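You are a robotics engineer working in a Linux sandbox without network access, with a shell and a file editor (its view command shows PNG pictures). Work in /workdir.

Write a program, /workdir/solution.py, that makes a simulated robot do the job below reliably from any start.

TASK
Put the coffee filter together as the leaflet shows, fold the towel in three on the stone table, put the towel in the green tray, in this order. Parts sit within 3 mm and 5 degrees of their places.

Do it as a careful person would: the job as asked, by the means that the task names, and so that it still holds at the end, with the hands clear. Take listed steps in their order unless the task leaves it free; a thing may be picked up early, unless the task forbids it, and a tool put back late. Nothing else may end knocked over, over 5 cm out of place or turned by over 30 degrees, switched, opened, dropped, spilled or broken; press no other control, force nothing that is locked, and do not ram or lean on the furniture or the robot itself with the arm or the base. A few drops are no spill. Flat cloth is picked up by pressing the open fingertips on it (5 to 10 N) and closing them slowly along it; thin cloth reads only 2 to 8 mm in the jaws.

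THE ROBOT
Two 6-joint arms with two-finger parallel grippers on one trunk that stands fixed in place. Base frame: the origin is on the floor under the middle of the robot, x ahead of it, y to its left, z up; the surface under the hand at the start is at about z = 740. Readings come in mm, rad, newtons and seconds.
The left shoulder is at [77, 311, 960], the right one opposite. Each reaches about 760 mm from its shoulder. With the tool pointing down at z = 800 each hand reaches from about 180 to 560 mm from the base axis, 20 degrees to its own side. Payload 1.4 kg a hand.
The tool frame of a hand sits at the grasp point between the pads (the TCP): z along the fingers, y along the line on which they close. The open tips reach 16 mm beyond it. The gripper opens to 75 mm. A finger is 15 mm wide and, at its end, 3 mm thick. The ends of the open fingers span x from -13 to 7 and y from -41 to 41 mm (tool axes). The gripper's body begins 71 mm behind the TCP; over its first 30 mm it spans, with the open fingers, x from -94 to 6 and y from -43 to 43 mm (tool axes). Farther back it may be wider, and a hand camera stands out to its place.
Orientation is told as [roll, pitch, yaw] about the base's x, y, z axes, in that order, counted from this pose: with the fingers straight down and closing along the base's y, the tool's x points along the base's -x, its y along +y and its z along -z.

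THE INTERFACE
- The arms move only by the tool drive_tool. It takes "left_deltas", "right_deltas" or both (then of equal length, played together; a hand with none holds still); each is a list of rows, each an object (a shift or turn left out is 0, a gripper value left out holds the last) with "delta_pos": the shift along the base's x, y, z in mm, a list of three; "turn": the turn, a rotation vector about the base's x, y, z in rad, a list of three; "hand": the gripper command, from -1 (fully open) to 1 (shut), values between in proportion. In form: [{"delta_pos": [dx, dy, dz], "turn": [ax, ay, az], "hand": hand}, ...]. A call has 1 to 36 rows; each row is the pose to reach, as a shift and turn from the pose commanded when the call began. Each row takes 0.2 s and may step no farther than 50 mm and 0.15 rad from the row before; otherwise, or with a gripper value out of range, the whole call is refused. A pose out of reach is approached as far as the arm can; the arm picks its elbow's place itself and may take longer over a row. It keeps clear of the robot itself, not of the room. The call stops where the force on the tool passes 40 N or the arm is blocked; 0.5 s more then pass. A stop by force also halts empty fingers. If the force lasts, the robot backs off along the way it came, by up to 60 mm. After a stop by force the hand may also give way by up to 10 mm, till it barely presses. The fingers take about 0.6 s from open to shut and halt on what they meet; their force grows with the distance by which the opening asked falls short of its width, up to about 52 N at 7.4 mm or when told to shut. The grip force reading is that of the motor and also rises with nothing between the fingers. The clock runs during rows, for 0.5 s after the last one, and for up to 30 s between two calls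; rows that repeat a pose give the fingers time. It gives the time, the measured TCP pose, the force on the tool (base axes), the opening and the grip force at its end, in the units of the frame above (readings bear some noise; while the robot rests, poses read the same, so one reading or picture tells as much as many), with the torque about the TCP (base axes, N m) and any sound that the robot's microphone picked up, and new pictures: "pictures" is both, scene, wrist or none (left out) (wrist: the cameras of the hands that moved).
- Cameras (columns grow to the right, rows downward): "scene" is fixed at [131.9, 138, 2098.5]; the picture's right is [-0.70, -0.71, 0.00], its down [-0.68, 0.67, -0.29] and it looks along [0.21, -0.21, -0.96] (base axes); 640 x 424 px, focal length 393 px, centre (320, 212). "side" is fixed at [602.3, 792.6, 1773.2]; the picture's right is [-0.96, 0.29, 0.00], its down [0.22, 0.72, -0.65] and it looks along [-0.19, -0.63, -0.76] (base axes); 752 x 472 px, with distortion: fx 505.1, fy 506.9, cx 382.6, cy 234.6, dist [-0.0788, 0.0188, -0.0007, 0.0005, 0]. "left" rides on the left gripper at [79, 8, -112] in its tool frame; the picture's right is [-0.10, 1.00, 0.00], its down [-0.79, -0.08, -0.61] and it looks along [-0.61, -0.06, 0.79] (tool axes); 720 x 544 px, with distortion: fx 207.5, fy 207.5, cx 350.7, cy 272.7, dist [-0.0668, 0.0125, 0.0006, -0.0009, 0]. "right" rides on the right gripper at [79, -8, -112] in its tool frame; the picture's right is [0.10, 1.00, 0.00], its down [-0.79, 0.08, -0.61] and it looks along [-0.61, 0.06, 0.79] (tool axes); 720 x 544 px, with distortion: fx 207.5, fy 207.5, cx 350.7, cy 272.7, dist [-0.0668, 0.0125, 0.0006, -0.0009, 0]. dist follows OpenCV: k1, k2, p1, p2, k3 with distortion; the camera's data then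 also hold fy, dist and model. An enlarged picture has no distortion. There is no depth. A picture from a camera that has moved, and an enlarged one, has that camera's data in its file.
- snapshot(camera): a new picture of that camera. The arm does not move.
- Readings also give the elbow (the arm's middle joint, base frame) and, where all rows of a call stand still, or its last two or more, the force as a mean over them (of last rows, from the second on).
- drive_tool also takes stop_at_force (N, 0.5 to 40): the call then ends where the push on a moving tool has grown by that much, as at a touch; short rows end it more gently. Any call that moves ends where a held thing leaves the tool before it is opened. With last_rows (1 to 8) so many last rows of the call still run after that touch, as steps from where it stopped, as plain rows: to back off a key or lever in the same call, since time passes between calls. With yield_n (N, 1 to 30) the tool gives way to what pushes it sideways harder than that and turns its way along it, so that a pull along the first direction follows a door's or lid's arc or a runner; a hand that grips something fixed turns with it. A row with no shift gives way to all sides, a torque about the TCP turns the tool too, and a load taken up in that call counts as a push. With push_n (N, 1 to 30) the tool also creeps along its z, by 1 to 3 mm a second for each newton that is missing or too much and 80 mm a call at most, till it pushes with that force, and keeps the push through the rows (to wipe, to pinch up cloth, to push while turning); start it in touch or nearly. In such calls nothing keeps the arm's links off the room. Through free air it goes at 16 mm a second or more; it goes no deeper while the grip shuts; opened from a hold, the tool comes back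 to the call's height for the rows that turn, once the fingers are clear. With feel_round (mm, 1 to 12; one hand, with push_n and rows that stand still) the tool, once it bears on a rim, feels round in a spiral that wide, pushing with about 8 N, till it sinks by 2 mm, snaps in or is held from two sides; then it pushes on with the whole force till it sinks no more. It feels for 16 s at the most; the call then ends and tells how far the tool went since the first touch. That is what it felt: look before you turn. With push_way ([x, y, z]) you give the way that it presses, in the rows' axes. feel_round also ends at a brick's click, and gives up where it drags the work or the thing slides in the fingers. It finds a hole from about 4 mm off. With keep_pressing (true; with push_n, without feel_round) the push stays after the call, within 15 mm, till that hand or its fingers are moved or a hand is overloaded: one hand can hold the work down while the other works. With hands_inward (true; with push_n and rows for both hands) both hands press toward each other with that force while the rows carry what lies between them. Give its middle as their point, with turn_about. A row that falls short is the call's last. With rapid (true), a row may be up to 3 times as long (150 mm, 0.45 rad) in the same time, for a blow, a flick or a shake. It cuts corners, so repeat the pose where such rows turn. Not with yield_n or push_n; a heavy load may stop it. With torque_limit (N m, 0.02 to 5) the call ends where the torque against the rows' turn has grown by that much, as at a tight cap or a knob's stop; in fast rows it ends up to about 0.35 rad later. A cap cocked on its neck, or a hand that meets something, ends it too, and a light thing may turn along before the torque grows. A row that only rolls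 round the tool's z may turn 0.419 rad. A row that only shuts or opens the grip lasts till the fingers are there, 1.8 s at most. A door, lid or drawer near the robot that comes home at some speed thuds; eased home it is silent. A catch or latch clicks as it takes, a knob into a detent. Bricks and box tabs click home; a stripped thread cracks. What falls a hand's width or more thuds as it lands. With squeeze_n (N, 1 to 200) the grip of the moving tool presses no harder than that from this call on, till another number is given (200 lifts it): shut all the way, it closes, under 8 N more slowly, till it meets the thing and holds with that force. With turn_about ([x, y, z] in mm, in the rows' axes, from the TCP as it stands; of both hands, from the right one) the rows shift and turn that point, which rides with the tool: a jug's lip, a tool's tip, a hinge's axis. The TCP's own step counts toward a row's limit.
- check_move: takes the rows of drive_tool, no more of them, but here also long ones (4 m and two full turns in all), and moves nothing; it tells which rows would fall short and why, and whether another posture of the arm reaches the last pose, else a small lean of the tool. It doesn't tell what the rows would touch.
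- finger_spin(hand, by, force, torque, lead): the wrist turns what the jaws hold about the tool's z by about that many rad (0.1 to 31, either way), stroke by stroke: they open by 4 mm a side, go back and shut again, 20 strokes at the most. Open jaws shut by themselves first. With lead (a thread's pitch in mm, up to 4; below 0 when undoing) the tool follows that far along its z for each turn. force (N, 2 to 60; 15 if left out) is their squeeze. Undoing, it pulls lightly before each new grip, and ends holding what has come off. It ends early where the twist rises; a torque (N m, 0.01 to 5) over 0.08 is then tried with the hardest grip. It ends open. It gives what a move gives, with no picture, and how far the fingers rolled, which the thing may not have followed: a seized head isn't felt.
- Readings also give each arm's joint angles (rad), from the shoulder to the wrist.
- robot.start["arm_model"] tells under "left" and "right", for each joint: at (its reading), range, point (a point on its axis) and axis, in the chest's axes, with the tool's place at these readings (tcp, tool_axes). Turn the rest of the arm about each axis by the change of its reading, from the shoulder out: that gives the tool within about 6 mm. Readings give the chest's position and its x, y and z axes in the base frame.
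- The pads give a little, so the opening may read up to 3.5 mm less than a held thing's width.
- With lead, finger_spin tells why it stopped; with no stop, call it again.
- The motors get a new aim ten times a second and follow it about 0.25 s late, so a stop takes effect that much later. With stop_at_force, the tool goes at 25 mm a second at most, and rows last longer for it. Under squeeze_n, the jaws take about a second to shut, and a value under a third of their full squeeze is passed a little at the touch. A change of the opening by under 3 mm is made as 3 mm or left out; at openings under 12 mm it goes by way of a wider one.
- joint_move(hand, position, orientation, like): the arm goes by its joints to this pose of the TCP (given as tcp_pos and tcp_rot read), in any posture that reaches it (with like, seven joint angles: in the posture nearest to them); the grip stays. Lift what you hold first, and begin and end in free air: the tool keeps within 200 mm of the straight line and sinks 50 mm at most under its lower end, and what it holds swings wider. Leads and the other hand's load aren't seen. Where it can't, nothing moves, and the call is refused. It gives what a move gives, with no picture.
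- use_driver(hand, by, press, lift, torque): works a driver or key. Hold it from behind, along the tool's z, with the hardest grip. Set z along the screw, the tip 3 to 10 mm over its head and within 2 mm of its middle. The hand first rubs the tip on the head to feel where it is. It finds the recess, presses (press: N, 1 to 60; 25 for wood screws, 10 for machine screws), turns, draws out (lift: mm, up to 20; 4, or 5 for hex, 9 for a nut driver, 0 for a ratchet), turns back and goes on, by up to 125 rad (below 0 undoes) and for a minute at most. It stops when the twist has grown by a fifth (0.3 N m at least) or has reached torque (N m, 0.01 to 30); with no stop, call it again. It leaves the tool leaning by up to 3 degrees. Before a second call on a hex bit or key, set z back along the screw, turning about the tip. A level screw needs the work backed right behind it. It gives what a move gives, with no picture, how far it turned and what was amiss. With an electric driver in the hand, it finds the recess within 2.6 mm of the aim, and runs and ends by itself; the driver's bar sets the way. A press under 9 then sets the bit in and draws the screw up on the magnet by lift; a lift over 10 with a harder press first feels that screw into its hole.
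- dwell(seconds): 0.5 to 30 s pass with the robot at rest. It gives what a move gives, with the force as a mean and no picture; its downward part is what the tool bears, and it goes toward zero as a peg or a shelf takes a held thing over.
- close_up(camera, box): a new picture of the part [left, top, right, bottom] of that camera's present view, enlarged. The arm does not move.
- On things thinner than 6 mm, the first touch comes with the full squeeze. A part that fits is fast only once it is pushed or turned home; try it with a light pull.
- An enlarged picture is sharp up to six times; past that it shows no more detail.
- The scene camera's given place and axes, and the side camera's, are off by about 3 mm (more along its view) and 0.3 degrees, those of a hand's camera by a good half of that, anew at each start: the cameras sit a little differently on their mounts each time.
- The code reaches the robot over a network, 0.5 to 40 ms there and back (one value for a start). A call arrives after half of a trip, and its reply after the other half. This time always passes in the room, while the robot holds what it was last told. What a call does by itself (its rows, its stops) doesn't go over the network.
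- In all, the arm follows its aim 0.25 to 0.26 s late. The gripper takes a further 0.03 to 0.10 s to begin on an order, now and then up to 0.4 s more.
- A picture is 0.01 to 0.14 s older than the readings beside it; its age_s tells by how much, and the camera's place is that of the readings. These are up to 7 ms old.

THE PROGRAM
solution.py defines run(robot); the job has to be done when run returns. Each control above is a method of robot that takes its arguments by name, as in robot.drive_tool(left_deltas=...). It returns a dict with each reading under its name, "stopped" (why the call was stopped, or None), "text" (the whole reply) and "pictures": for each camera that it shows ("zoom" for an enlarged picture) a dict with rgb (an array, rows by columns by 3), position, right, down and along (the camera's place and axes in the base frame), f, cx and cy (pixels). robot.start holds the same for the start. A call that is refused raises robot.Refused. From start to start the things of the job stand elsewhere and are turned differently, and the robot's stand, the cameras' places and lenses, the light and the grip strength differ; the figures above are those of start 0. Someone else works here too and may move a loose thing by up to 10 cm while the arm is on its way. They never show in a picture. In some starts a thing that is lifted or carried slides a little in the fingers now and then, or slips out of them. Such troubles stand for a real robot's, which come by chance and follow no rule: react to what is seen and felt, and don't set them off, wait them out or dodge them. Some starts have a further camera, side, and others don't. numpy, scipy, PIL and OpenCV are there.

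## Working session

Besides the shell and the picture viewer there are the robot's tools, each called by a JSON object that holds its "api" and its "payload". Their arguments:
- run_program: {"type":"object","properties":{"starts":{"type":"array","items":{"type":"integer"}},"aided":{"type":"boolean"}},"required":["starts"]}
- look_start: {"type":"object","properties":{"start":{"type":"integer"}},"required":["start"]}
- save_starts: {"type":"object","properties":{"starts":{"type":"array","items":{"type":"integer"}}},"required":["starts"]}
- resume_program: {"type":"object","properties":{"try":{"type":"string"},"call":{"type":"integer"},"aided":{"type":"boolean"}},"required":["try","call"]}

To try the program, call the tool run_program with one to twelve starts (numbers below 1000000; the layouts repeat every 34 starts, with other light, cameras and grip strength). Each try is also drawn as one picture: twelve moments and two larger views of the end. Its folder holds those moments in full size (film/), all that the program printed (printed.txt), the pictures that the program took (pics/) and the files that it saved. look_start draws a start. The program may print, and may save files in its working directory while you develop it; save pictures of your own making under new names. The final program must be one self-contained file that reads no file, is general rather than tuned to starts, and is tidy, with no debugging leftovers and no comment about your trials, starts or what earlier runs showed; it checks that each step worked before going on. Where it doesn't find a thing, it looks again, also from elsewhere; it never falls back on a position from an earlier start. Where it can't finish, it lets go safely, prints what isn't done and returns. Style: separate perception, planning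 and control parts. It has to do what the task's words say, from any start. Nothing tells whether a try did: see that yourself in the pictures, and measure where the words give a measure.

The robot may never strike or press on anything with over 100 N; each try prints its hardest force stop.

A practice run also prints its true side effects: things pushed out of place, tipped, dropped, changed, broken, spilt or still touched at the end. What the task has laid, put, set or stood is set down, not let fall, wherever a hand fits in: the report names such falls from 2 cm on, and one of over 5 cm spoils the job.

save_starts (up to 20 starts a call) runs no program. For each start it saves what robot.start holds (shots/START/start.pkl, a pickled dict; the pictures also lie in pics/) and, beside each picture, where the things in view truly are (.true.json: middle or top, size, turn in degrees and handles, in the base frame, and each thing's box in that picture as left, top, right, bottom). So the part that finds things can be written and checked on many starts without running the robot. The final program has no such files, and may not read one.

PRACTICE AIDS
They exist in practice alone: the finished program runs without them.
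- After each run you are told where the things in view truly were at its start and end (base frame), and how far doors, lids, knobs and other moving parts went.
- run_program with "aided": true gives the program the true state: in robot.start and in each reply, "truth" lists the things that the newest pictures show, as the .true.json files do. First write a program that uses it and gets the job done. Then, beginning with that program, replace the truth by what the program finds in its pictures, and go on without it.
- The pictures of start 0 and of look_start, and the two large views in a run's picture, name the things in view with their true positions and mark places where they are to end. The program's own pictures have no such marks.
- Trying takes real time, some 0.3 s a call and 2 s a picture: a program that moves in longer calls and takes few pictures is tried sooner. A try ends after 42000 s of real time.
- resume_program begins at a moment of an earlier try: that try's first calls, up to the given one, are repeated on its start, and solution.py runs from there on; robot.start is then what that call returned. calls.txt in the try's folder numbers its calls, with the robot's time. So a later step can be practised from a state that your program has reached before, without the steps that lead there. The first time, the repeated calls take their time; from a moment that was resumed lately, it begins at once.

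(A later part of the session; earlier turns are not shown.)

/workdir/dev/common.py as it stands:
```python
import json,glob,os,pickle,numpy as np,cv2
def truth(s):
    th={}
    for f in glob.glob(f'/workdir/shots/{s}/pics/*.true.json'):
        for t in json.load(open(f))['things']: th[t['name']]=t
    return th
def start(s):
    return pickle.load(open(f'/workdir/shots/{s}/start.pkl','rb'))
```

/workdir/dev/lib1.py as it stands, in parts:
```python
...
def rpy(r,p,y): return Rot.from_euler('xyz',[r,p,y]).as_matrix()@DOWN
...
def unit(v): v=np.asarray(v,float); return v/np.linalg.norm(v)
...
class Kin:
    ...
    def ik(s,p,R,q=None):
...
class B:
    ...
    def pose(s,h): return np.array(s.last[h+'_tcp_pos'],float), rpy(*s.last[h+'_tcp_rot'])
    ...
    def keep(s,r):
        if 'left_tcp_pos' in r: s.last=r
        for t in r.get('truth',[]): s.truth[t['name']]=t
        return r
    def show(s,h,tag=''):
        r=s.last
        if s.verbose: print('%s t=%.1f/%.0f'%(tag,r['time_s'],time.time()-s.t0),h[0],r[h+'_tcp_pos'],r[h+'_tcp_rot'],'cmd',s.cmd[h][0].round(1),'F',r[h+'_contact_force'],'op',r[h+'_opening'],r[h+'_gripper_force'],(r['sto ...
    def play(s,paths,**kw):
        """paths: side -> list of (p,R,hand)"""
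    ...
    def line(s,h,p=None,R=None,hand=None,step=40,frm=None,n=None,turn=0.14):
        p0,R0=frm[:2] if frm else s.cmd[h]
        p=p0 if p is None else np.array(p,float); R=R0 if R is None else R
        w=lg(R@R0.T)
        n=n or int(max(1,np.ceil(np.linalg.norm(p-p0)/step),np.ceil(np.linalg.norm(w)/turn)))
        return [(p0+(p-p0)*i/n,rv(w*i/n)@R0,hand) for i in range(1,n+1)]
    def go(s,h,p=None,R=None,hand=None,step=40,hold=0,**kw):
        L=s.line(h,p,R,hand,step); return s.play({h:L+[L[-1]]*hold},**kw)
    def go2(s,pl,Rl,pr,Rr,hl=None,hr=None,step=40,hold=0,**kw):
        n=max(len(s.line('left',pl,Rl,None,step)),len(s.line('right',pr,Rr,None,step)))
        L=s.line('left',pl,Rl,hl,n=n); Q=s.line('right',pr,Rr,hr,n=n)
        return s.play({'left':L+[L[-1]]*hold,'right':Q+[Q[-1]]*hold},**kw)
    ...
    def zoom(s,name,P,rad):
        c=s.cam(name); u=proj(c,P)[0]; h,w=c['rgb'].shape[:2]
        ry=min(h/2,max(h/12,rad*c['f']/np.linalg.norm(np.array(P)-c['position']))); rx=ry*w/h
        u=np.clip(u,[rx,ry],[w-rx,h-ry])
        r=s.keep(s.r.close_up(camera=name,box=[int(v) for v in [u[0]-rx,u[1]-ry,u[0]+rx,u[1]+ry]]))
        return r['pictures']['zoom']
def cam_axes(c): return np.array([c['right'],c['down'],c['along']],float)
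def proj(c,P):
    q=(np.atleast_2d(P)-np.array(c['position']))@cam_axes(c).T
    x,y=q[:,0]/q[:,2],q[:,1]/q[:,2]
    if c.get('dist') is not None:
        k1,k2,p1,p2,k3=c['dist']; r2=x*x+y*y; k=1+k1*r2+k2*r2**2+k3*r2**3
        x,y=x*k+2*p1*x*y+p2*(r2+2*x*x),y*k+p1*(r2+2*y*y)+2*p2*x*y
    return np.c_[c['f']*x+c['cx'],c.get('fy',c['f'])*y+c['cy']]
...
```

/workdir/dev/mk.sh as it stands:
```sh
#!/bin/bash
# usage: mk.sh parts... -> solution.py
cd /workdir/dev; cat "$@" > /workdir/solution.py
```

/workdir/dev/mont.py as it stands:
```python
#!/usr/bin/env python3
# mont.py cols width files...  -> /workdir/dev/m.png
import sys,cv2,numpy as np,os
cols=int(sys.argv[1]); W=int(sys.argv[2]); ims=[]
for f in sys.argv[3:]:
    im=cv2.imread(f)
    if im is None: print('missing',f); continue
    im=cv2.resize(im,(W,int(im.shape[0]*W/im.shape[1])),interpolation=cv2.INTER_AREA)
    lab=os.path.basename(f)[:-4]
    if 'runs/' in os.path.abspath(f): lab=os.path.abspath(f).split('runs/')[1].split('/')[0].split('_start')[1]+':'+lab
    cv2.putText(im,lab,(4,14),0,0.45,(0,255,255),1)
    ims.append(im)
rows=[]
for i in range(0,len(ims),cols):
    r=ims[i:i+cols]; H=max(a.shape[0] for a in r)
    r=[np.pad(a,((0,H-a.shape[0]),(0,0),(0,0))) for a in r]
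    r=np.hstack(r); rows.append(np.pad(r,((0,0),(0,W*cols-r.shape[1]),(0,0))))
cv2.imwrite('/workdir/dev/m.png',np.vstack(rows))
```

View /workdir/dev/m.png

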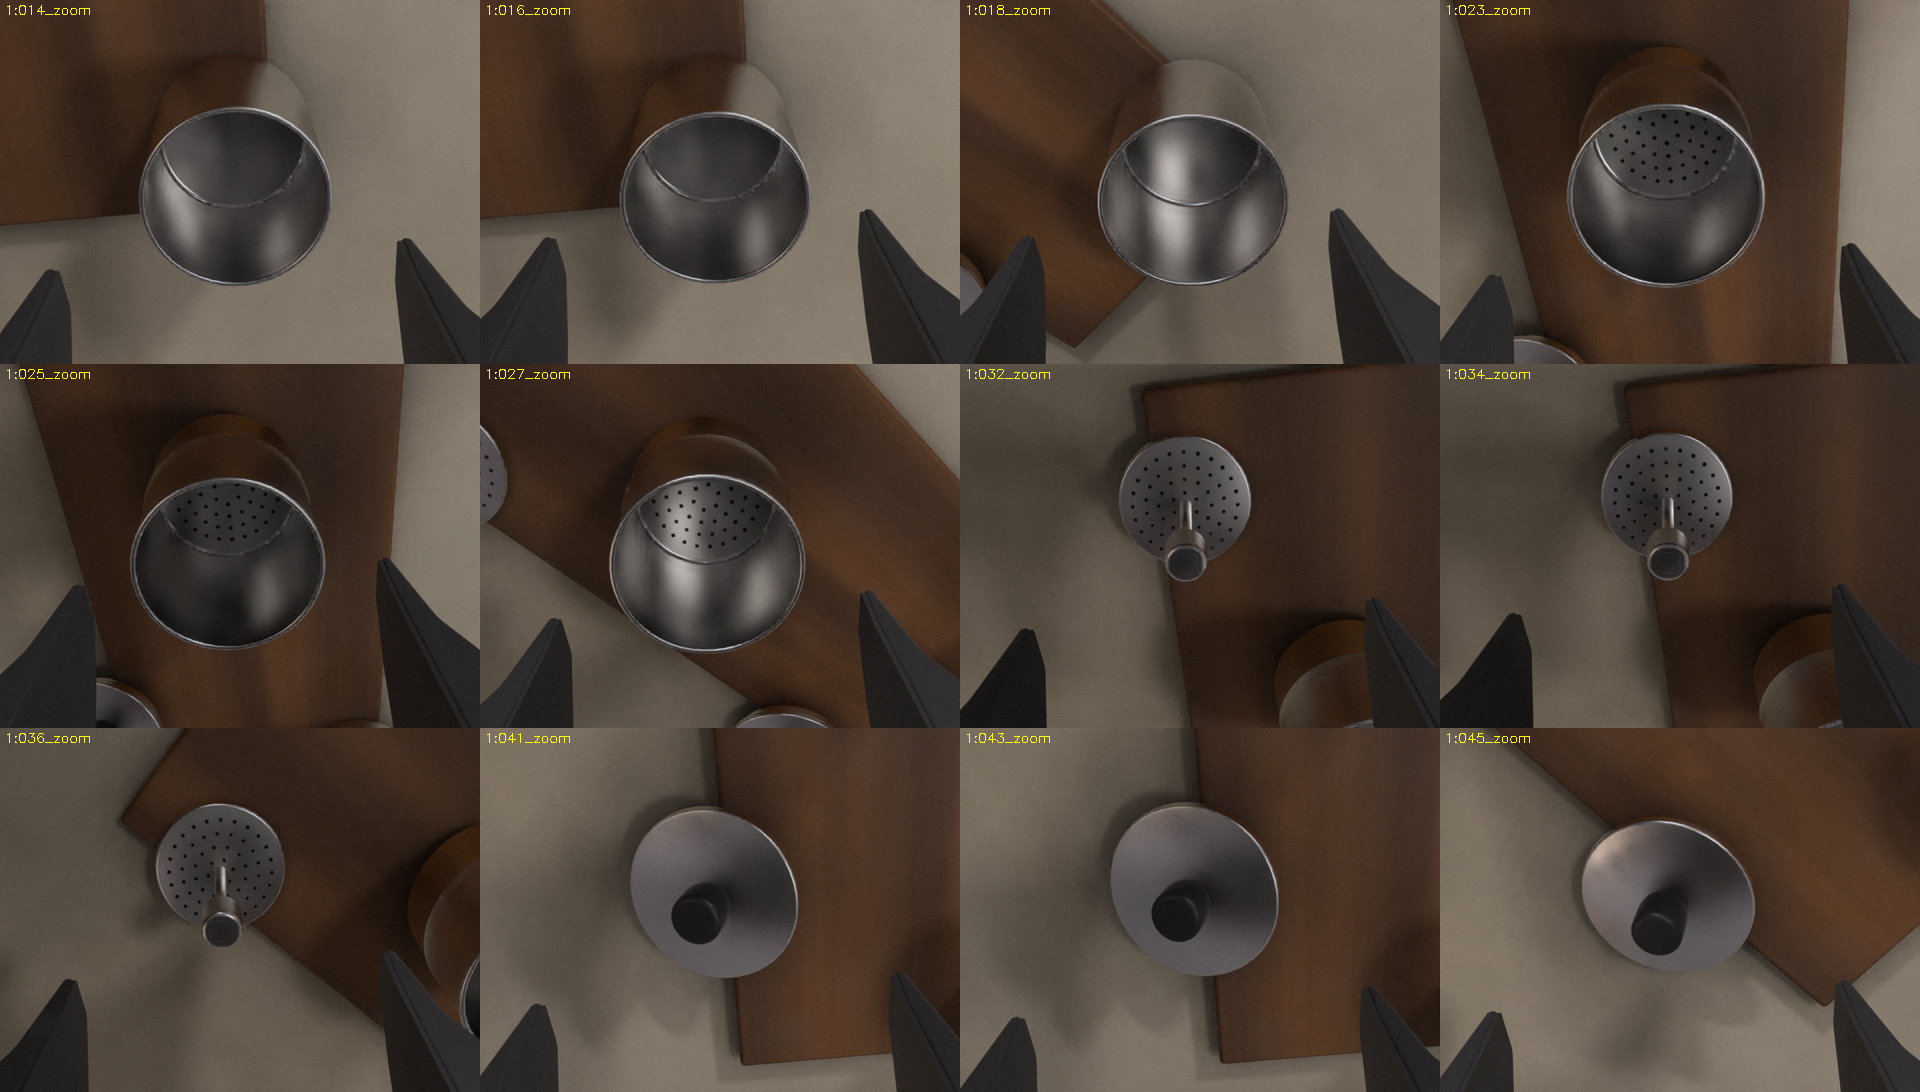

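```bash
cd /workdir
cat > dev/lib1b.py <<'E'
import os,sys
def start_no(): return int(os.getcwd().split('_start')[1].split('_')[0])
def quiet():
    sys.stdout=open('log.txt','w',buffering=1)
def feasible(b,h,p,R,margin=0.06):
    k=b.kin[h]; q,e=k.ik(np.array(p,float),R,[np.arctan2(p[1]-k.pt[0][1],p[0]-60)*k.ax[0][2],0.8,1.2,1.0,1.57,0])
    return e<1e-3 and (q>k.lim[:,0]+margin).all() and (q<k.lim[:,1]-margin).all() and q[2]<2.45
def bearing(b,h,p): return np.arctan2(p[1]-b.kin[h].pt[0][1],p[0]-60)
def ori(b,h,p,yaw=None,tmin=0,tmax=1.5):
    if yaw is None: yaw=bearing(b,h,p)
    for t in np.arange(tmin,tmax,0.05):
        R=rpy(0,-t,yaw)
        if feasible(b,h,p,R): return R
    raise RuntimeError('no ori %s %s %s'%(h,p,yaw))
def hv(mm): return 1-2*mm/75
def park(b,hs=('left','right')):
    P={'left':[175,330,1030],'right':[175,-330,1030]}
    paths={}
    for h in hs:
        p=b.cmd[h][0]; L=[]
        if p[2]<900: 
            u=np.array([max(p[0],280),p[1],930]); L=b.line(h,u,ori(b,h,u))
        L+=b.line(h,P[h],rpy(0,-0.35,0),frm=L[-1] if L else None,step=48)
        paths[h]=L
    b.play(paths)
def look(b,P=None,rad=230):
    P=b.truth['towel']['centre'] if P is None else P
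    z=b.zoom('scene',P,rad); t=b.truth['towel']; print('LOOK',t['own_corners'],t['lies_open'],t['top_z'],{k:v for k,v in t.items() if k not in('name','centre','corners','own_corners','lies_open','top_z','box')}); return z
def pinch(b,spec,width=40,push=6,n=8):
    """spec: side -> (xy, yaw)"""
    up={};dn={}
    for h,(xy,yaw) in spec.items():
        p=np.r_[xy[:2],757.]; R=ori(b,h,p,yaw,tmax=0.75)
        tip=lambda z: np.r_[xy[:2],z]-R@[-3,0,16]
        a=tip(880); Ra=R if feasible(b,h,a,R) else ori(b,h,a,yaw)
        L=b.line(h,a,Ra,hv(width),step=48); up[h]=L; dn[h]=(tip(752),R)
    b.play(up)
    b.play({h:b.line(h,*dn[h],n=5) for h in spec})
    b.play({h:[(*b.cmd[h],hv(width))]*3 for h in spec},push_n=push)
    b.play({h:[(*b.cmd[h],g) for g in np.linspace(hv(width),1,n)]+[(*b.cmd[h],1)] for h in spec},push_n=push,pictures='wrist')
E
cat > dev/e3.py <<'E'
def run(robot):
    quiet(); b=B(robot)
    park(b); b.keep(robot.snapshot(camera='scene')); look(b)
    tw=b.truth['towel']; c=np.array(tw['own_corners'][3]); m=np.array(tw['centre'])
    yc=b.truth['stone table']['top'][1]+10
    g=c[:2]+unit((m-c)[:2])*18
    h='left'
    pinch(b,{h:(g,None)},width=36)
    b.go(h,b.cmd[h][0]+[0,0,100])
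    p=np.array([400,yc-130,1170]); b.go(h,p,ori(b,h,p),hold=4); b.zoom('side',p-[0,0,200],260)
    L=[]
    for u in np.linspace(0,1,14)[1:]:
        q=p+[0,300*u,-(1170-770)*u]; L.append((q,ori(b,h,q),None))
    P=[]
    for a in L: P+=b.line(h,a[0],a[1],frm=P[-1] if P else None)
    b.play({h:P}); b.go(h,hand=hv(40),hold=3); b.go(h,b.cmd[h][0]+[0,0,80]); park(b,[h]); look(b)
    C=np.array(b.truth['towel']['own_corners']); m=np.array(b.truth['towel']['centre'])
    i,j=(3,2)
    spec={'left':(C[i,:2]+unit((m-C[i])[:2])*18,None),'right':(C[j,:2]+unit((m-C[j])[:2])*18,None)}
    pinch(b,spec,width=36)
    b.go2(b.cmd['left'][0]+[0,0,100],None,b.cmd['right'][0]+[0,0,100],None)
    def both(x,z,w=205,**kw):
        pl=np.array([x,yc+w/2,z]); pr=np.array([x,yc-w/2,z])
        return b.go2(pl,ori(b,'left',pl,0),pr,ori(b,'right',pr,0),**kw)
    both(450,1080,hold=4); b.zoom('side',[450,yc,900],260)
    both(540,1050); both(500,960); both(400,860); both(300,800);both(260,765)
    b.go2(None,None,None,None,hv(40),hv(40),hold=3)
    b.go2(b.cmd['left'][0]+[10,0,80],None,b.cmd['right'][0]+[10,0,80],None)
    park(b); look(b); b.zoom('side',b.truth['towel']['centre'],200)
E
dev/mk.sh lib1.py lib1b.py e3.py
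```

```text
(no output)
```

{"api": "run_program", "payload": {"starts": [10,4,23,27], "aided": true}}

```text
start 10: the program ran to its end; ended at 61 s after 32 calls; force stops 0; side effects: none; picture: runs/006_start10/film.png
truly, at the start (base frame, mm): plain filter cup middle [511.0, 220.0, 777.0], turned -24.0 degrees; pierced filter chamber middle [294.0, 216.0, 782.0], turned -155.0 degrees; filter plunger middle [509.0, 129.0, 771.0], turned 77.0 degrees; filter lid middle [414.0, 207.0, 761.0], turned 88.0 degrees; towel middle [448.0, -122.0, 766.0], its own corners [[490.0, -137.0, 741.0], [479.0, -233.0, 741.0], [466.0, -190.0, 757.0], [443.0, 1.0, 741.0]], 18% lying open; stone table top [545.0, -100.0, 740.0], turned -90.0 degrees; towel tray top [386.0, -439.0, 744.0], turned -104.0 degrees; coffee filter board middle [379.0, 208.0, 744.0], turned -92.0 degrees; green tray middle [386.0, -439.0, 751.0], turned -104.0 degrees
truly, at the end (base frame, mm): plain filter cup middle [511.0, 220.0, 777.0], turned -24.0 degrees; pierced filter chamber middle [294.0, 216.0, 782.0], turned -155.0 degrees; filter plunger middle [509.0, 129.0, 771.0], turned 77.0 degrees; filter lid middle [414.0, 207.0, 761.0], turned 88.0 degrees; towel middle [429.0, -182.0, 755.0], its own corners [[488.0, -166.0, 741.0], [450.0, -254.0, 741.0], [218.0, -220.0, 756.0], [433.0, -237.0, 774.0]], 30% lying open; stone table top [545.0, -100.0, 740.0], turned -90.0 degrees; towel tray top [386.0, -439.0, 744.0], turned -104.0 degrees; green tray middle [386.0, -439.0, 751.0], turned -104.0 degrees; coffee filter board middle [379.0, 208.0, 744.0], turned -92.0 degrees

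start 4: the program ran to its end; ended at 50 s after 32 calls; force stops 2, the hardest at 49 N; side effects: none; picture: runs/006_start4/film.png
truly, at the start (base frame, mm): plain filter cup middle [577.0, 276.0, 777.0], turned -28.0 degrees; pierced filter chamber middle [318.0, 240.0, 782.0], turned -114.0 degrees; filter plunger middle [294.0, 323.0, 773.0], turned -167.0 degrees; filter lid middle [466.0, 300.0, 761.0], turned 93.0 degrees; towel middle [499.0, -58.0, 761.0], its own corners [[565.0, -69.0, 741.0], [538.0, -157.0, 741.0], [508.0, -147.0, 765.0], [416.0, 2.0, 741.0]], 23% lying open; stone table top [595.0, -50.0, 740.0], turned -90.0 degrees; towel tray top [393.0, -372.0, 744.0], turned -97.0 degrees; coffee filter board middle [431.0, 298.0, 744.0], turned -87.0 degrees; green tray middle [393.0, -372.0, 751.0], turned -97.0 degrees
truly, at the end (base frame, mm): plain filter cup middle [577.0, 276.0, 777.0], turned -28.0 degrees; pierced filter chamber middle [318.0, 240.0, 782.0], turned -114.0 degrees; filter plunger middle [294.0, 323.0, 773.0], turned -167.0 degrees; filter lid middle [466.0, 300.0, 761.0], turned 93.0 degrees; towel middle [435.0, 2.0, 754.0], its own corners [[417.0, -90.0, 741.0], [470.0, -177.0, 741.0], [304.0, 3.0, 757.0], [388.0, 81.0, 741.0]], 37% lying open; stone table top [595.0, -50.0, 740.0], turned -90.0 degrees; towel tray top [393.0, -372.0, 744.0], turned -97.0 degrees; green tray middle [393.0, -372.0, 751.0], turned -97.0 degrees; coffee filter board middle [431.0, 298.0, 744.0], turned -87.0 degrees

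start 23: the program ran to its end; ended at 59 s after 32 calls; force stops 0; side effects: none; picture: runs/006_start23/film.png
truly, at the start (base frame, mm): plain filter cup middle [554.0, 230.0, 774.0], turned -28.0 degrees; pierced filter chamber middle [332.0, 367.0, 782.0], turned -103.0 degrees; filter plunger middle [265.0, 301.0, 773.0], turned -111.0 degrees; filter lid middle [435.0, 310.0, 761.0], turned 80.0 degrees; towel middle [421.0, -11.0, 763.0], its own corners [[475.0, -23.0, 741.0], [427.0, -109.0, 741.0], [452.0, -87.0, 771.0], [406.0, 109.0, 741.0]], 20% lying open; stone table top [545.0, 0.0, 740.0], turned -90.0 degrees; towel tray top [361.0, -253.0, 744.0], turned -102.0 degrees; coffee filter board middle [400.0, 316.0, 744.0], turned -100.0 degrees; green tray middle [361.0, -253.0, 751.0], turned -102.0 degrees
truly, at the end (base frame, mm): plain filter cup middle [554.0, 230.0, 774.0], turned -28.0 degrees; pierced filter chamber middle [332.0, 367.0, 782.0], turned -103.0 degrees; filter plunger middle [265.0, 301.0, 773.0], turned -111.0 degrees; filter lid middle [435.0, 310.0, 761.0], turned 80.0 degrees; towel middle [422.0, -5.0, 761.0], its own corners [[477.0, -21.0, 741.0], [433.0, -107.0, 741.0], [441.0, -82.0, 758.0], [411.0, 115.0, 741.0]], 21% lying open; stone table top [545.0, 0.0, 740.0], turned -90.0 degrees; towel tray top [361.0, -256.0, 744.0], turned -101.0 degrees; coffee filter board middle [400.0, 316.0, 744.0], turned -100.0 degrees; green tray middle [361.0, -256.0, 751.0], turned -101.0 degrees

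start 27: the program ran to its end; ended at 52 s after 32 calls; force stops 0; side effects: none; picture: runs/006_start27/film.png
truly, at the start (base frame, mm): plain filter cup middle [561.0, 306.0, 777.0], turned 25.0 degrees; pierced filter chamber middle [379.0, 333.0, 779.0], turned 113.0 degrees; filter plunger middle [323.0, 207.0, 773.0], turned 38.0 degrees; filter lid middle [463.0, 280.0, 761.0], turned 111.0 degrees; towel middle [450.0, -65.0, 763.0], its own corners [[494.0, -65.0, 741.0], [452.0, -147.0, 741.0], [484.0, -141.0, 759.0], [450.0, 40.0, 741.0]], 20% lying open; stone table top [595.0, -50.0, 740.0], turned -90.0 degrees; towel tray top [430.0, -336.0, 744.0], turned -86.0 degrees; green tray middle [430.0, -336.0, 751.0], turned -86.0 degrees; coffee filter board middle [430.0, 267.0, 744.0], turned -69.0 degrees
truly, at the end (base frame, mm): plain filter cup middle [561.0, 306.0, 777.0], turned 25.0 degrees; pierced filter chamber middle [379.0, 333.0, 779.0], turned 113.0 degrees; filter plunger middle [323.0, 207.0, 773.0], turned 38.0 degrees; filter lid middle [463.0, 280.0, 761.0], turned 111.0 degrees; towel middle [356.0, -15.0, 750.0], its own corners [[347.0, -99.0, 741.0], [352.0, -157.0, 741.0], [420.0, -46.0, 766.0], [369.0, 157.0, 741.0]], 39% lying open; stone table top [595.0, -50.0, 740.0], turned -90.0 degrees; towel tray top [430.0, -336.0, 744.0], turned -86.0 degrees; coffee filter board middle [430.0, 267.0, 744.0], turned -69.0 degrees; green tray middle [430.0, -336.0, 751.0], turned -86.0 degrees
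```

```bash
cd /workdir/runs; grep LOOK 006*/log.txt; /workdir/dev/mont.py 6 320 $(for s in 10 4 23 27; do ls 006_start$s/pics/*zoom.png; done)
```

```text
006_start10/log.txt:LOOK [[490.0, -137.0, 741.0], [479.0, -233.0, 741.0], [466.0, -190.0, 757.0], [443.0, 1.0, 741.0]] 0.18 806.0 {}
006_start10/log.txt:LOOK [[490.0, -137.0, 741.0], [480.0, -234.0, 741.0], [460.0, -186.0, 758.0], [461.0, 11.0, 741.0]] 0.19 806.0 {}
006_start10/log.txt:LOOK [[488.0, -166.0, 741.0], [450.0, -254.0, 741.0], [218.0, -220.0, 756.0], [433.0, -237.0, 774.0]] 0.3 796.0 {}
006_start23/log.txt:LOOK [[475.0, -23.0, 741.0], [427.0, -109.0, 741.0], [452.0, -87.0, 771.0], [406.0, 109.0, 741.0]] 0.2 806.0 {}
006_start23/log.txt:LOOK [[475.0, -23.0, 741.0], [428.0, -109.0, 741.0], [447.0, -84.0, 768.0], [411.0, 111.0, 741.0]] 0.2 804.0 {}
006_start23/log.txt:LOOK [[477.0, -21.0, 741.0], [433.0, -107.0, 741.0], [441.0, -82.0, 758.0], [411.0, 115.0, 741.0]] 0.21 801.0 {}
006_start27/log.txt:LOOK [[494.0, -65.0, 741.0], [452.0, -147.0, 741.0], [484.0, -141.0, 759.0], [450.0, 40.0, 741.0]] 0.2 807.0 {}
006_start27/log.txt:LOOK [[347.0, -99.0, 741.0], [352.0, -157.0, 741.0], [420.0, -46.0, 766.0], [369.0, 157.0, 741.0]] 0.39 777.0 {}
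006_start27/log.txt:LOOK [[347.0, -99.0, 741.0], [352.0, -157.0, 741.0], [420.0, -46.0, 766.0], [369.0, 157.0, 741.0]] 0.39 777.0 {}
006_start4/log.txt:LOOK [[565.0, -69.0, 741.0], [538.0, -157.0, 741.0], [508.0, -147.0, 765.0], [416.0, 2.0, 741.0]] 0.23 809.0 {}
006_start4/log.txt:LOOK [[417.0, -90.0, 741.0], [470.0, -177.0, 741.0], [304.0, 3.0, 757.0], [388.0, 81.0, 741.0]] 0.37 789.0 {}
006_start4/log.txt:LOOK [[417.0, -90.0, 741.0], [470.0, -177.0, 741.0], [304.0, 3.0, 757.0], [388.0, 81.0, 741.0]] 0.37 789.0 {}
```

View /workdir/dev/m.png

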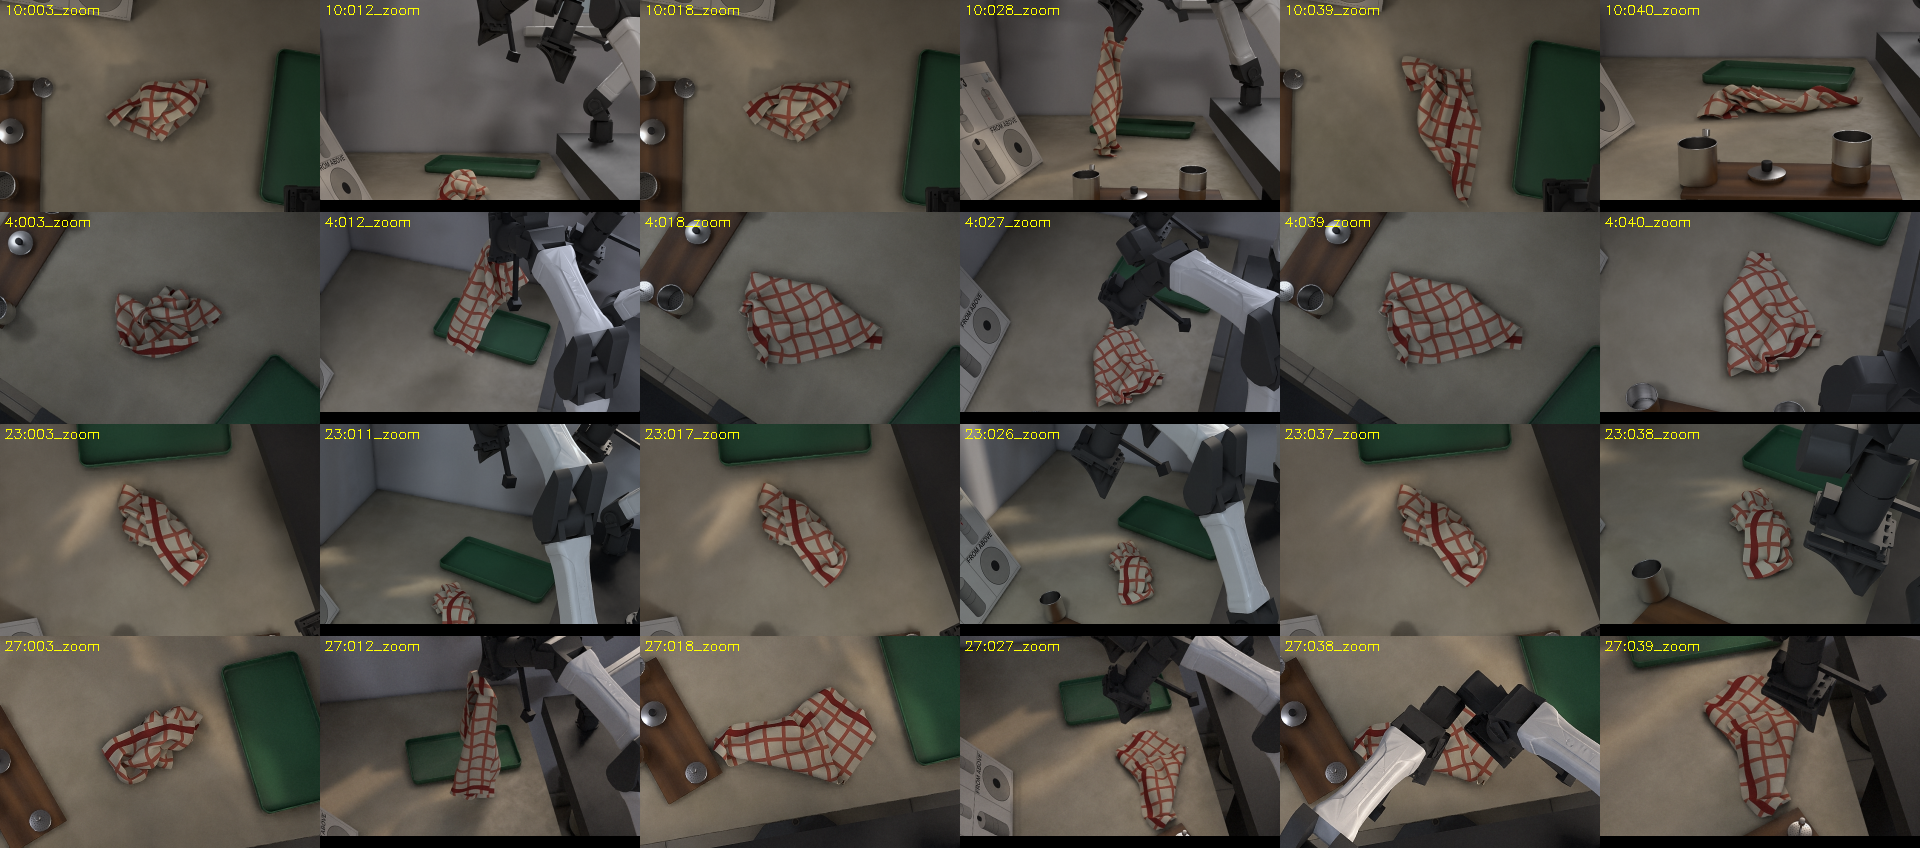

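```bash
cd /workdir/runs; sed -n 4,12p 006_start10/log.txt | cut -c1-170; sed -n 4,10p 006_start23/log.txt | cut -c1-170;  grep -h -i "stop\|block" 006_start4/log.txt 006_start27/log.txt | cut -c1-290 | head -5; /workdir/dev/mont.py 3 640 006_start10/pics/007_left.png 006_start23/pics/007_left.png 006_start4/pics/007_left.png 006_start10/pics/028_zoom.png 006_start4/pics/018_zoom.png 006_start27/pics/018_zoom.png
```

```text
 t=4.5/6 l [453.8, -24.2, 901.1] [0.003, -0.22, -0.677] cmd [440.8 -14.6 895.8] F [-0.7, -0.1, 0.0] op 35.9 0.0 
 t=6.1/9 l [438.3, -14.2, 772.6] [0.0, -0.045, -0.682] cmd [440.8 -14.6 767.8] F [-4.8, 3.8, 0.9] op 35.9 0.0 
 t=7.3/13 l [438.9, -14.6, 763.4] [0.0, -0.044, -0.682] cmd [441.  -14.7 763.5] F [1.1, -0.8, 1.1] op 35.9 0.0 
 t=14.4/33 l [438.3, -18.0, 760.7] [-0.012, -0.054, -0.686] cmd [441.1 -14.8 760.7] F [4.9, -3.7, 8.6] op 1.6 0.9 
 t=15.6/36 l [440.4, -17.2, 833.4] [-0.008, -0.068, -0.684] cmd [441.1 -14.8 860.7] F [0.2, 1.0, -0.2] op 0.0 42.5 
 t=19.1/40 l [396.0, -220.5, 1140.7] [-0.037, -1.236, -0.962] cmd [ 400. -220. 1170.] F [-3.7, 4.4, -3.0] op 0.0 42.1 
 t=24.2/48 l [384.6, 80.2, 754.7] [-0.023, 0.044, -0.581] cmd [400.  80. 770.] F [1.3, -3.5, 21.5] op 0.0 42.1 
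 t=25.8/50 l [376.3, 66.7, 755.7] [-0.09, 0.04, -0.557] cmd [400.  80. 770.] F [-2.3, -8.6, 21.1] op 39.0 0.1 
 t=26.7/51 l [399.3, 75.4, 817.4] [-0.005, -0.024, -0.564] cmd [400.  80. 850.] F [-0.2, -0.3, -0.3] op 40.0 0.0 
 t=3.9/6 l [410.3, 90.1, 894.8] [0.005, -0.035, -0.525] cmd [405.7  92.7 896. ] F [-2.1, 1.6, 0.7] op 36.0 0.1 
 t=5.4/8 l [402.1, 94.0, 771.6] [0.005, 0.014, -0.532] cmd [405.7  92.7 768. ] F [0.8, 0.1, 1.9] op 36.0 0.0 
 t=6.5/10 l [404.1, 93.0, 762.7] [0.005, 0.005, -0.532] cmd [405.7  92.7 762.7] F [-3.6, 1.3, 0.5] op 36.0 0.0 
 t=11.8/26 l [401.6, 92.9, 756.3] [-0.004, 0.01, -0.534] cmd [405.7  92.7 756.3] F [3.5, -2.6, 10.7] op 0.0 40.6 
 t=13.0/28 l [408.7, 89.2, 848.2] [-0.005, -0.021, -0.536] cmd [405.7  92.7 856.3] F [1.4, -0.3, -0.6] op 0.0 40.2 
 t=16.5/32 l [397.0, -120.1, 1166.7] [-0.016, -0.997, -0.873] cmd [ 400. -120. 1170.] F [-2.9, 4.3, -4.2] op 0.0 40.6 
 t=20.9/37 l [393.3, 179.5, 769.5] [-0.006, 0.023, -0.34] cmd [400. 180. 770.] F [-0.5, 0.7, 2.0] op 0.0 40.4 
 t=27.2/72 l [332.1, 139.9, 916.5] [0.022, -0.089, -0.445] cmd [336.9 136.4 931.3] F [1.5, -1.7, -0.1] op 36.1 0.2 stopped in row 8 (left hand): the arm was blocked (arm near the other arm); the commanded pose is now the measured one
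 t=27.2/72 r [267.3, -118.2, 944.7] [-0.039, -0.107, 0.56] cmd [ 267.8 -118.6  944.3] F [1.8, 1.3, -0.5] op 35.9 0.0 stopped in row 8 (left hand): the arm was blocked (arm near the other arm); the commanded pose is now the measured one
 t=42.3/87 l [326.1, 106.9, 768.8] [0.054, -0.021, 0.075] cmd [305.4  62.5 803.3] F [-2.8, 2.2, 1.6] op 0.0 41.2 stopped in row 3 (right hand): the force on the tool passed its limit at 49 N (the readings are from after the stop); the commanded pose is now the me
 t=42.3/87 r [351.9, -214.0, 755.6] [-0.068, -0.122, -0.152] cmd [ 318.6 -142.5  811.1] F [1.1, 0.5, 4.8] op 0.0 0.0 stopped in row 3 (right hand): the force on the tool passed its limit at 49 N (the readings are from after the stop); the commanded pose is now the me
 t=43.8/89 l [310.9, 110.7, 759.2] [0.072, -0.012, 0.066] cmd [286.9  62.5 787.7] F [-3.1, 1.5, 2.1] op 0.0 41.0 stopped in row 2 (right hand): the force on the tool passed its limit at 49 N (the readings are from after the stop); the commanded pose is now the me
missing 006_start10/pics/007_left.png
missing 006_start4/pics/007_left.png[ WARN:0@0.007] global loadsave.cpp:275 findDecoder imread_('006_start10/pics/007_left.png'): can't open/read file: check file path/integrity
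[ WARN:0@0.022] global loadsave.cpp:275 findDecoder imread_('006_start4/pics/007_left.png'): can't open/read file: check file path/integrity
```

View /workdir/dev/m.png

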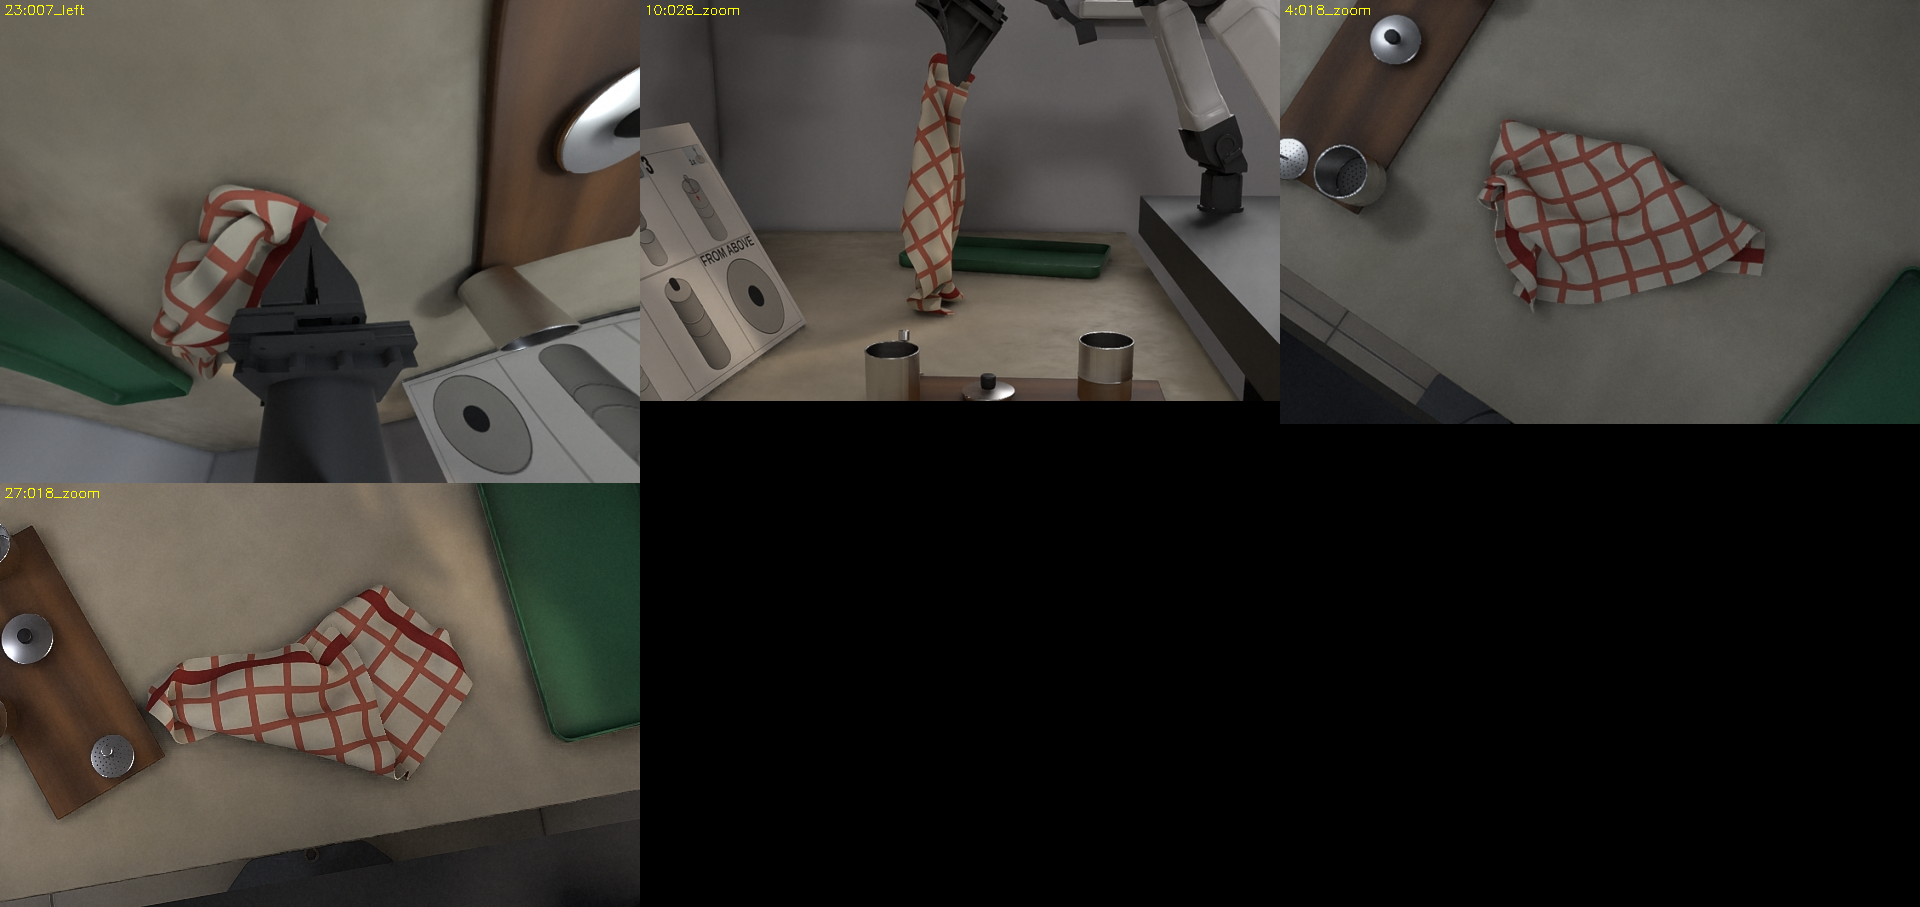

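```bash
cd /workdir/dev; cat >> common.py <<'E'
from lib1 import *
def load(f):
    f=f[:-4] if f.endswith('.png') else f
    if not os.path.exists(f+'.json'):
        j=os.path.join(os.path.dirname(f),'000_'+f.split('_')[-1]+'.json')
    else: j=f+'.json'
    c=json.load(open(j)); c={k:(np.array(v,float) if isinstance(v,list) else v) for k,v in c.items()}
    c['rgb']=cv2.imread(f+'.png')[:,:,::-1].copy(); return c
def rect(c,x0,x1,y0,y1,res,z=740):
    xs=np.arange(x1,x0,-res); ys=np.arange(y1,y0,-res); X,Y=np.meshgrid(xs,ys,indexing='ij')
    P=np.c_[X.ravel(),Y.ravel(),np.full(X.size,z)]
    u=proj(c,P); q=(P-c['position'])@cam_axes(c).T
    bad=(q[:,2]<1)|(np.hypot(q[:,0],q[:,1])>3*q[:,2]); u[bad]=-100
    u=u.reshape(*X.shape,2).astype(np.float32)-0.5
    return cv2.remap(c['rgb'],u[...,0],u[...,1],cv2.INTER_LINEAR)
E
ls ../runs/006_start27/pics | tr '\n' ' '; python3 - <<'E'
from common import *
out=[]
for s in (27,23):
    row=[]
    for c in (load(glob.glob(f'../runs/006_start{s}/pics/002_scene.png')[0]),start(s)['pictures']['right'],start(s)['pictures']['left']):
        im=rect(c,150,850,-500,400,1.5); g=np.log(im.astype(np.float32).mean(2)+5)
        h=cv2.GaussianBlur(g,(0,0),2)-cv2.GaussianBlur(g,(0,0),12)
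        row.append(np.clip(128+h*3000,0,255).astype(np.uint8))
    out.append(np.hstack(row))
cv2.imwrite('m.png',np.vstack(out))
E
```

```text
000_left.json 000_left.png 000_right.json 000_right.png 000_scene.json 000_scene.png 000_side.json 000_side.png 002_scene.json 002_scene.png 003_zoom.json 003_zoom.png 008_left.json 008_left.png 012_zoom.json 012_zoom.png 018_zoom.json 018_zoom.png 023_left.json 023_left.png 023_right.json 023_right.png 027_zoom.json 027_zoom.png 038_zoom.json 038_zoom.png 039_zoom.json 039_zoom.png 
```

View /workdir/dev/m.png

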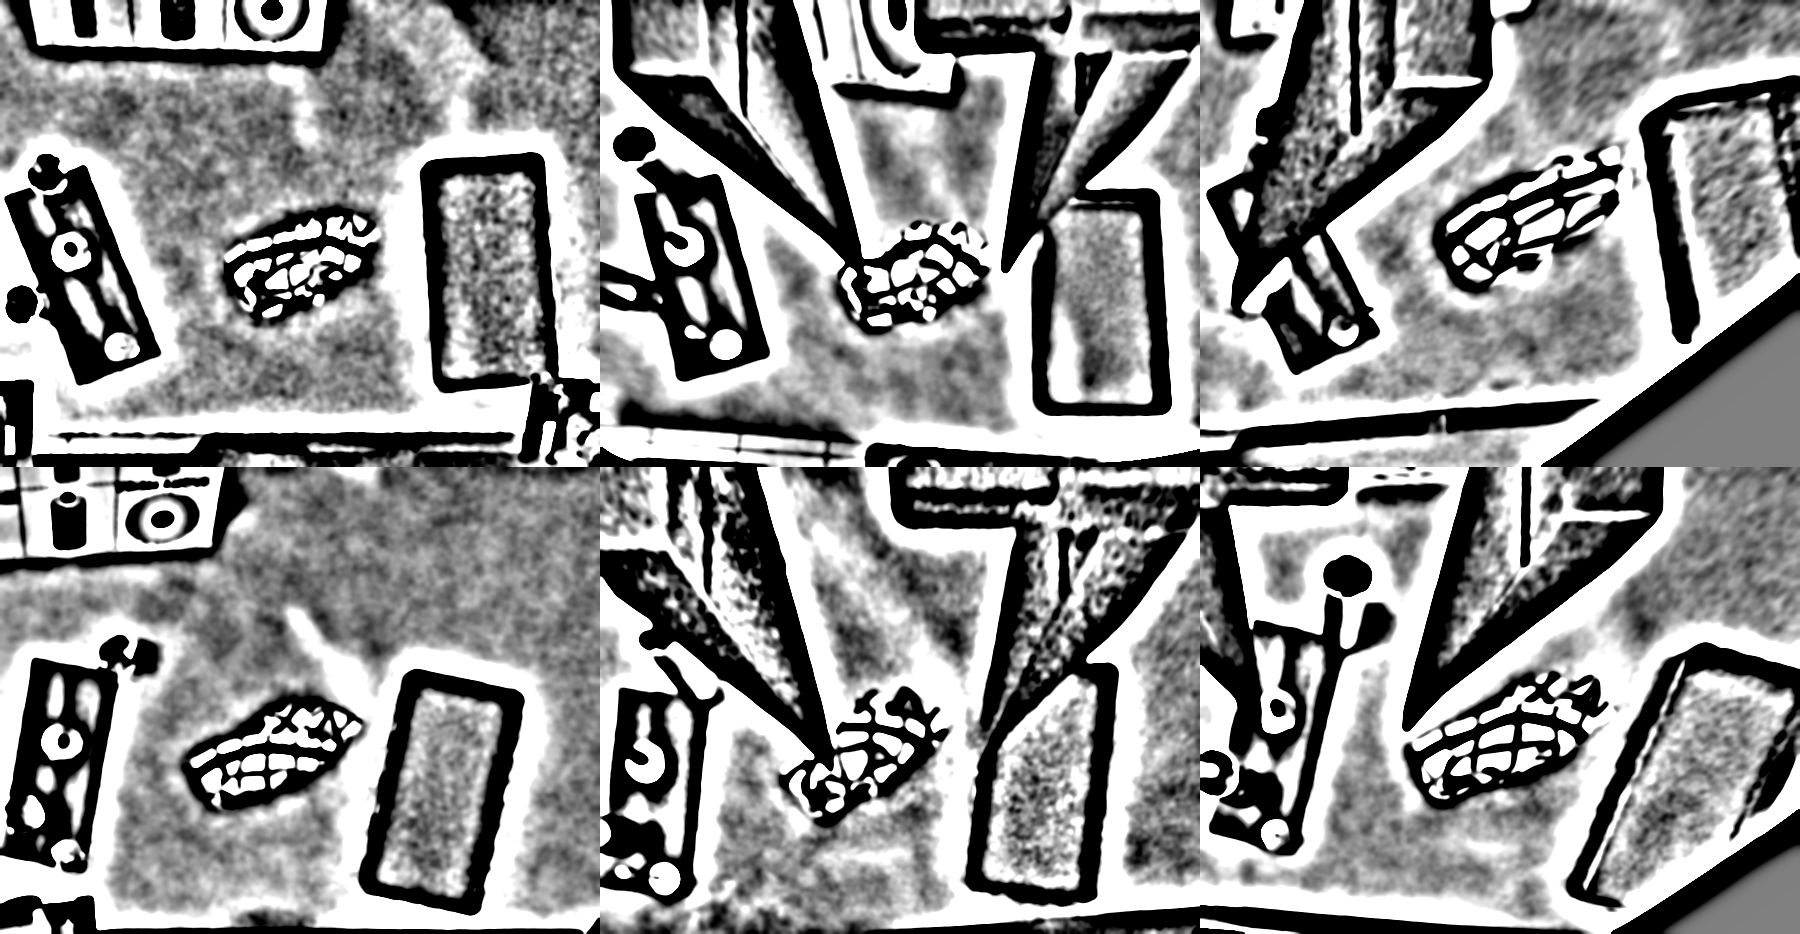

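```bash
cd /workdir
python3 - <<'E'
import re
s=open('/workdir/dev/lib1.py').read()
s=s.replace("""        for t in r.get('truth',[]): s.truth[t['name']]=t
""","""        for t in r.get('truth',[]): s.truth[t['name']]=t
        notes=[l for l in r.get('text','').split('\\n') if not l.startswith(('time_s','left_','right_','chest','left joints allow','right joints allow')) and 'of its own' not in l and l!=r.get('stopped') and l.strip()]
        if notes: print('NOTE',notes)
""")
open('/workdir/dev/lib1.py','w').write(s)
E
cat > dev/e4.py <<'E'
def run(robot):
    quiet(); b=B(robot); log=[]; rng=np.random.default_rng(start_no())
    T=dict(b.truth); yc=T['stone table']['top'][1]
    park(b); sc=b.keep(robot.snapshot(camera='scene'))['pictures']['scene']
    for rows in ([{'delta_pos':[0,0,0]}],[{'delta_pos':[900,0,0]}],[{'delta_pos':[-50,0,-200]}],[{'delta_pos':[50,0,-250]}]):
        r=robot.check_move(left_deltas=rows); print(r)
    for h in ('left','right'):
        sg=1 if h=='left' else -1; n=0
        while n<22:
            p=np.array([rng.uniform(300,560),yc+rng.uniform(-200,200)+sg*60,rng.uniform(865,980)])
            R=rpy(rng.uniform(-.2,.2),rng.uniform(-.7,.1),bearing(b,h,p)+rng.uniform(-1.2,1.2))
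            if not feasible(b,h,p,R,0.15): continue
            L=b.line(h,p,R,step=48)
            if not all(feasible(b,h,a[0],a[1],0.0) for a in L[::3]): continue
            r=b.play({h:L+[L[-1]]},pictures='wrist'); n+=1
            log.append(dict(h=h,pic=r['pictures'][h],q=b.q(h),pose=b.pose(h),cmd=b.cmd[h]))
        park(b,[h])
    pickle.dump(dict(log=log,scene=sc,truth=T,model=robot.start['arm_model']),open('log.pkl','wb'))
E
dev/mk.sh lib1.py lib1b.py e4.py
```

```text
(no output)
```

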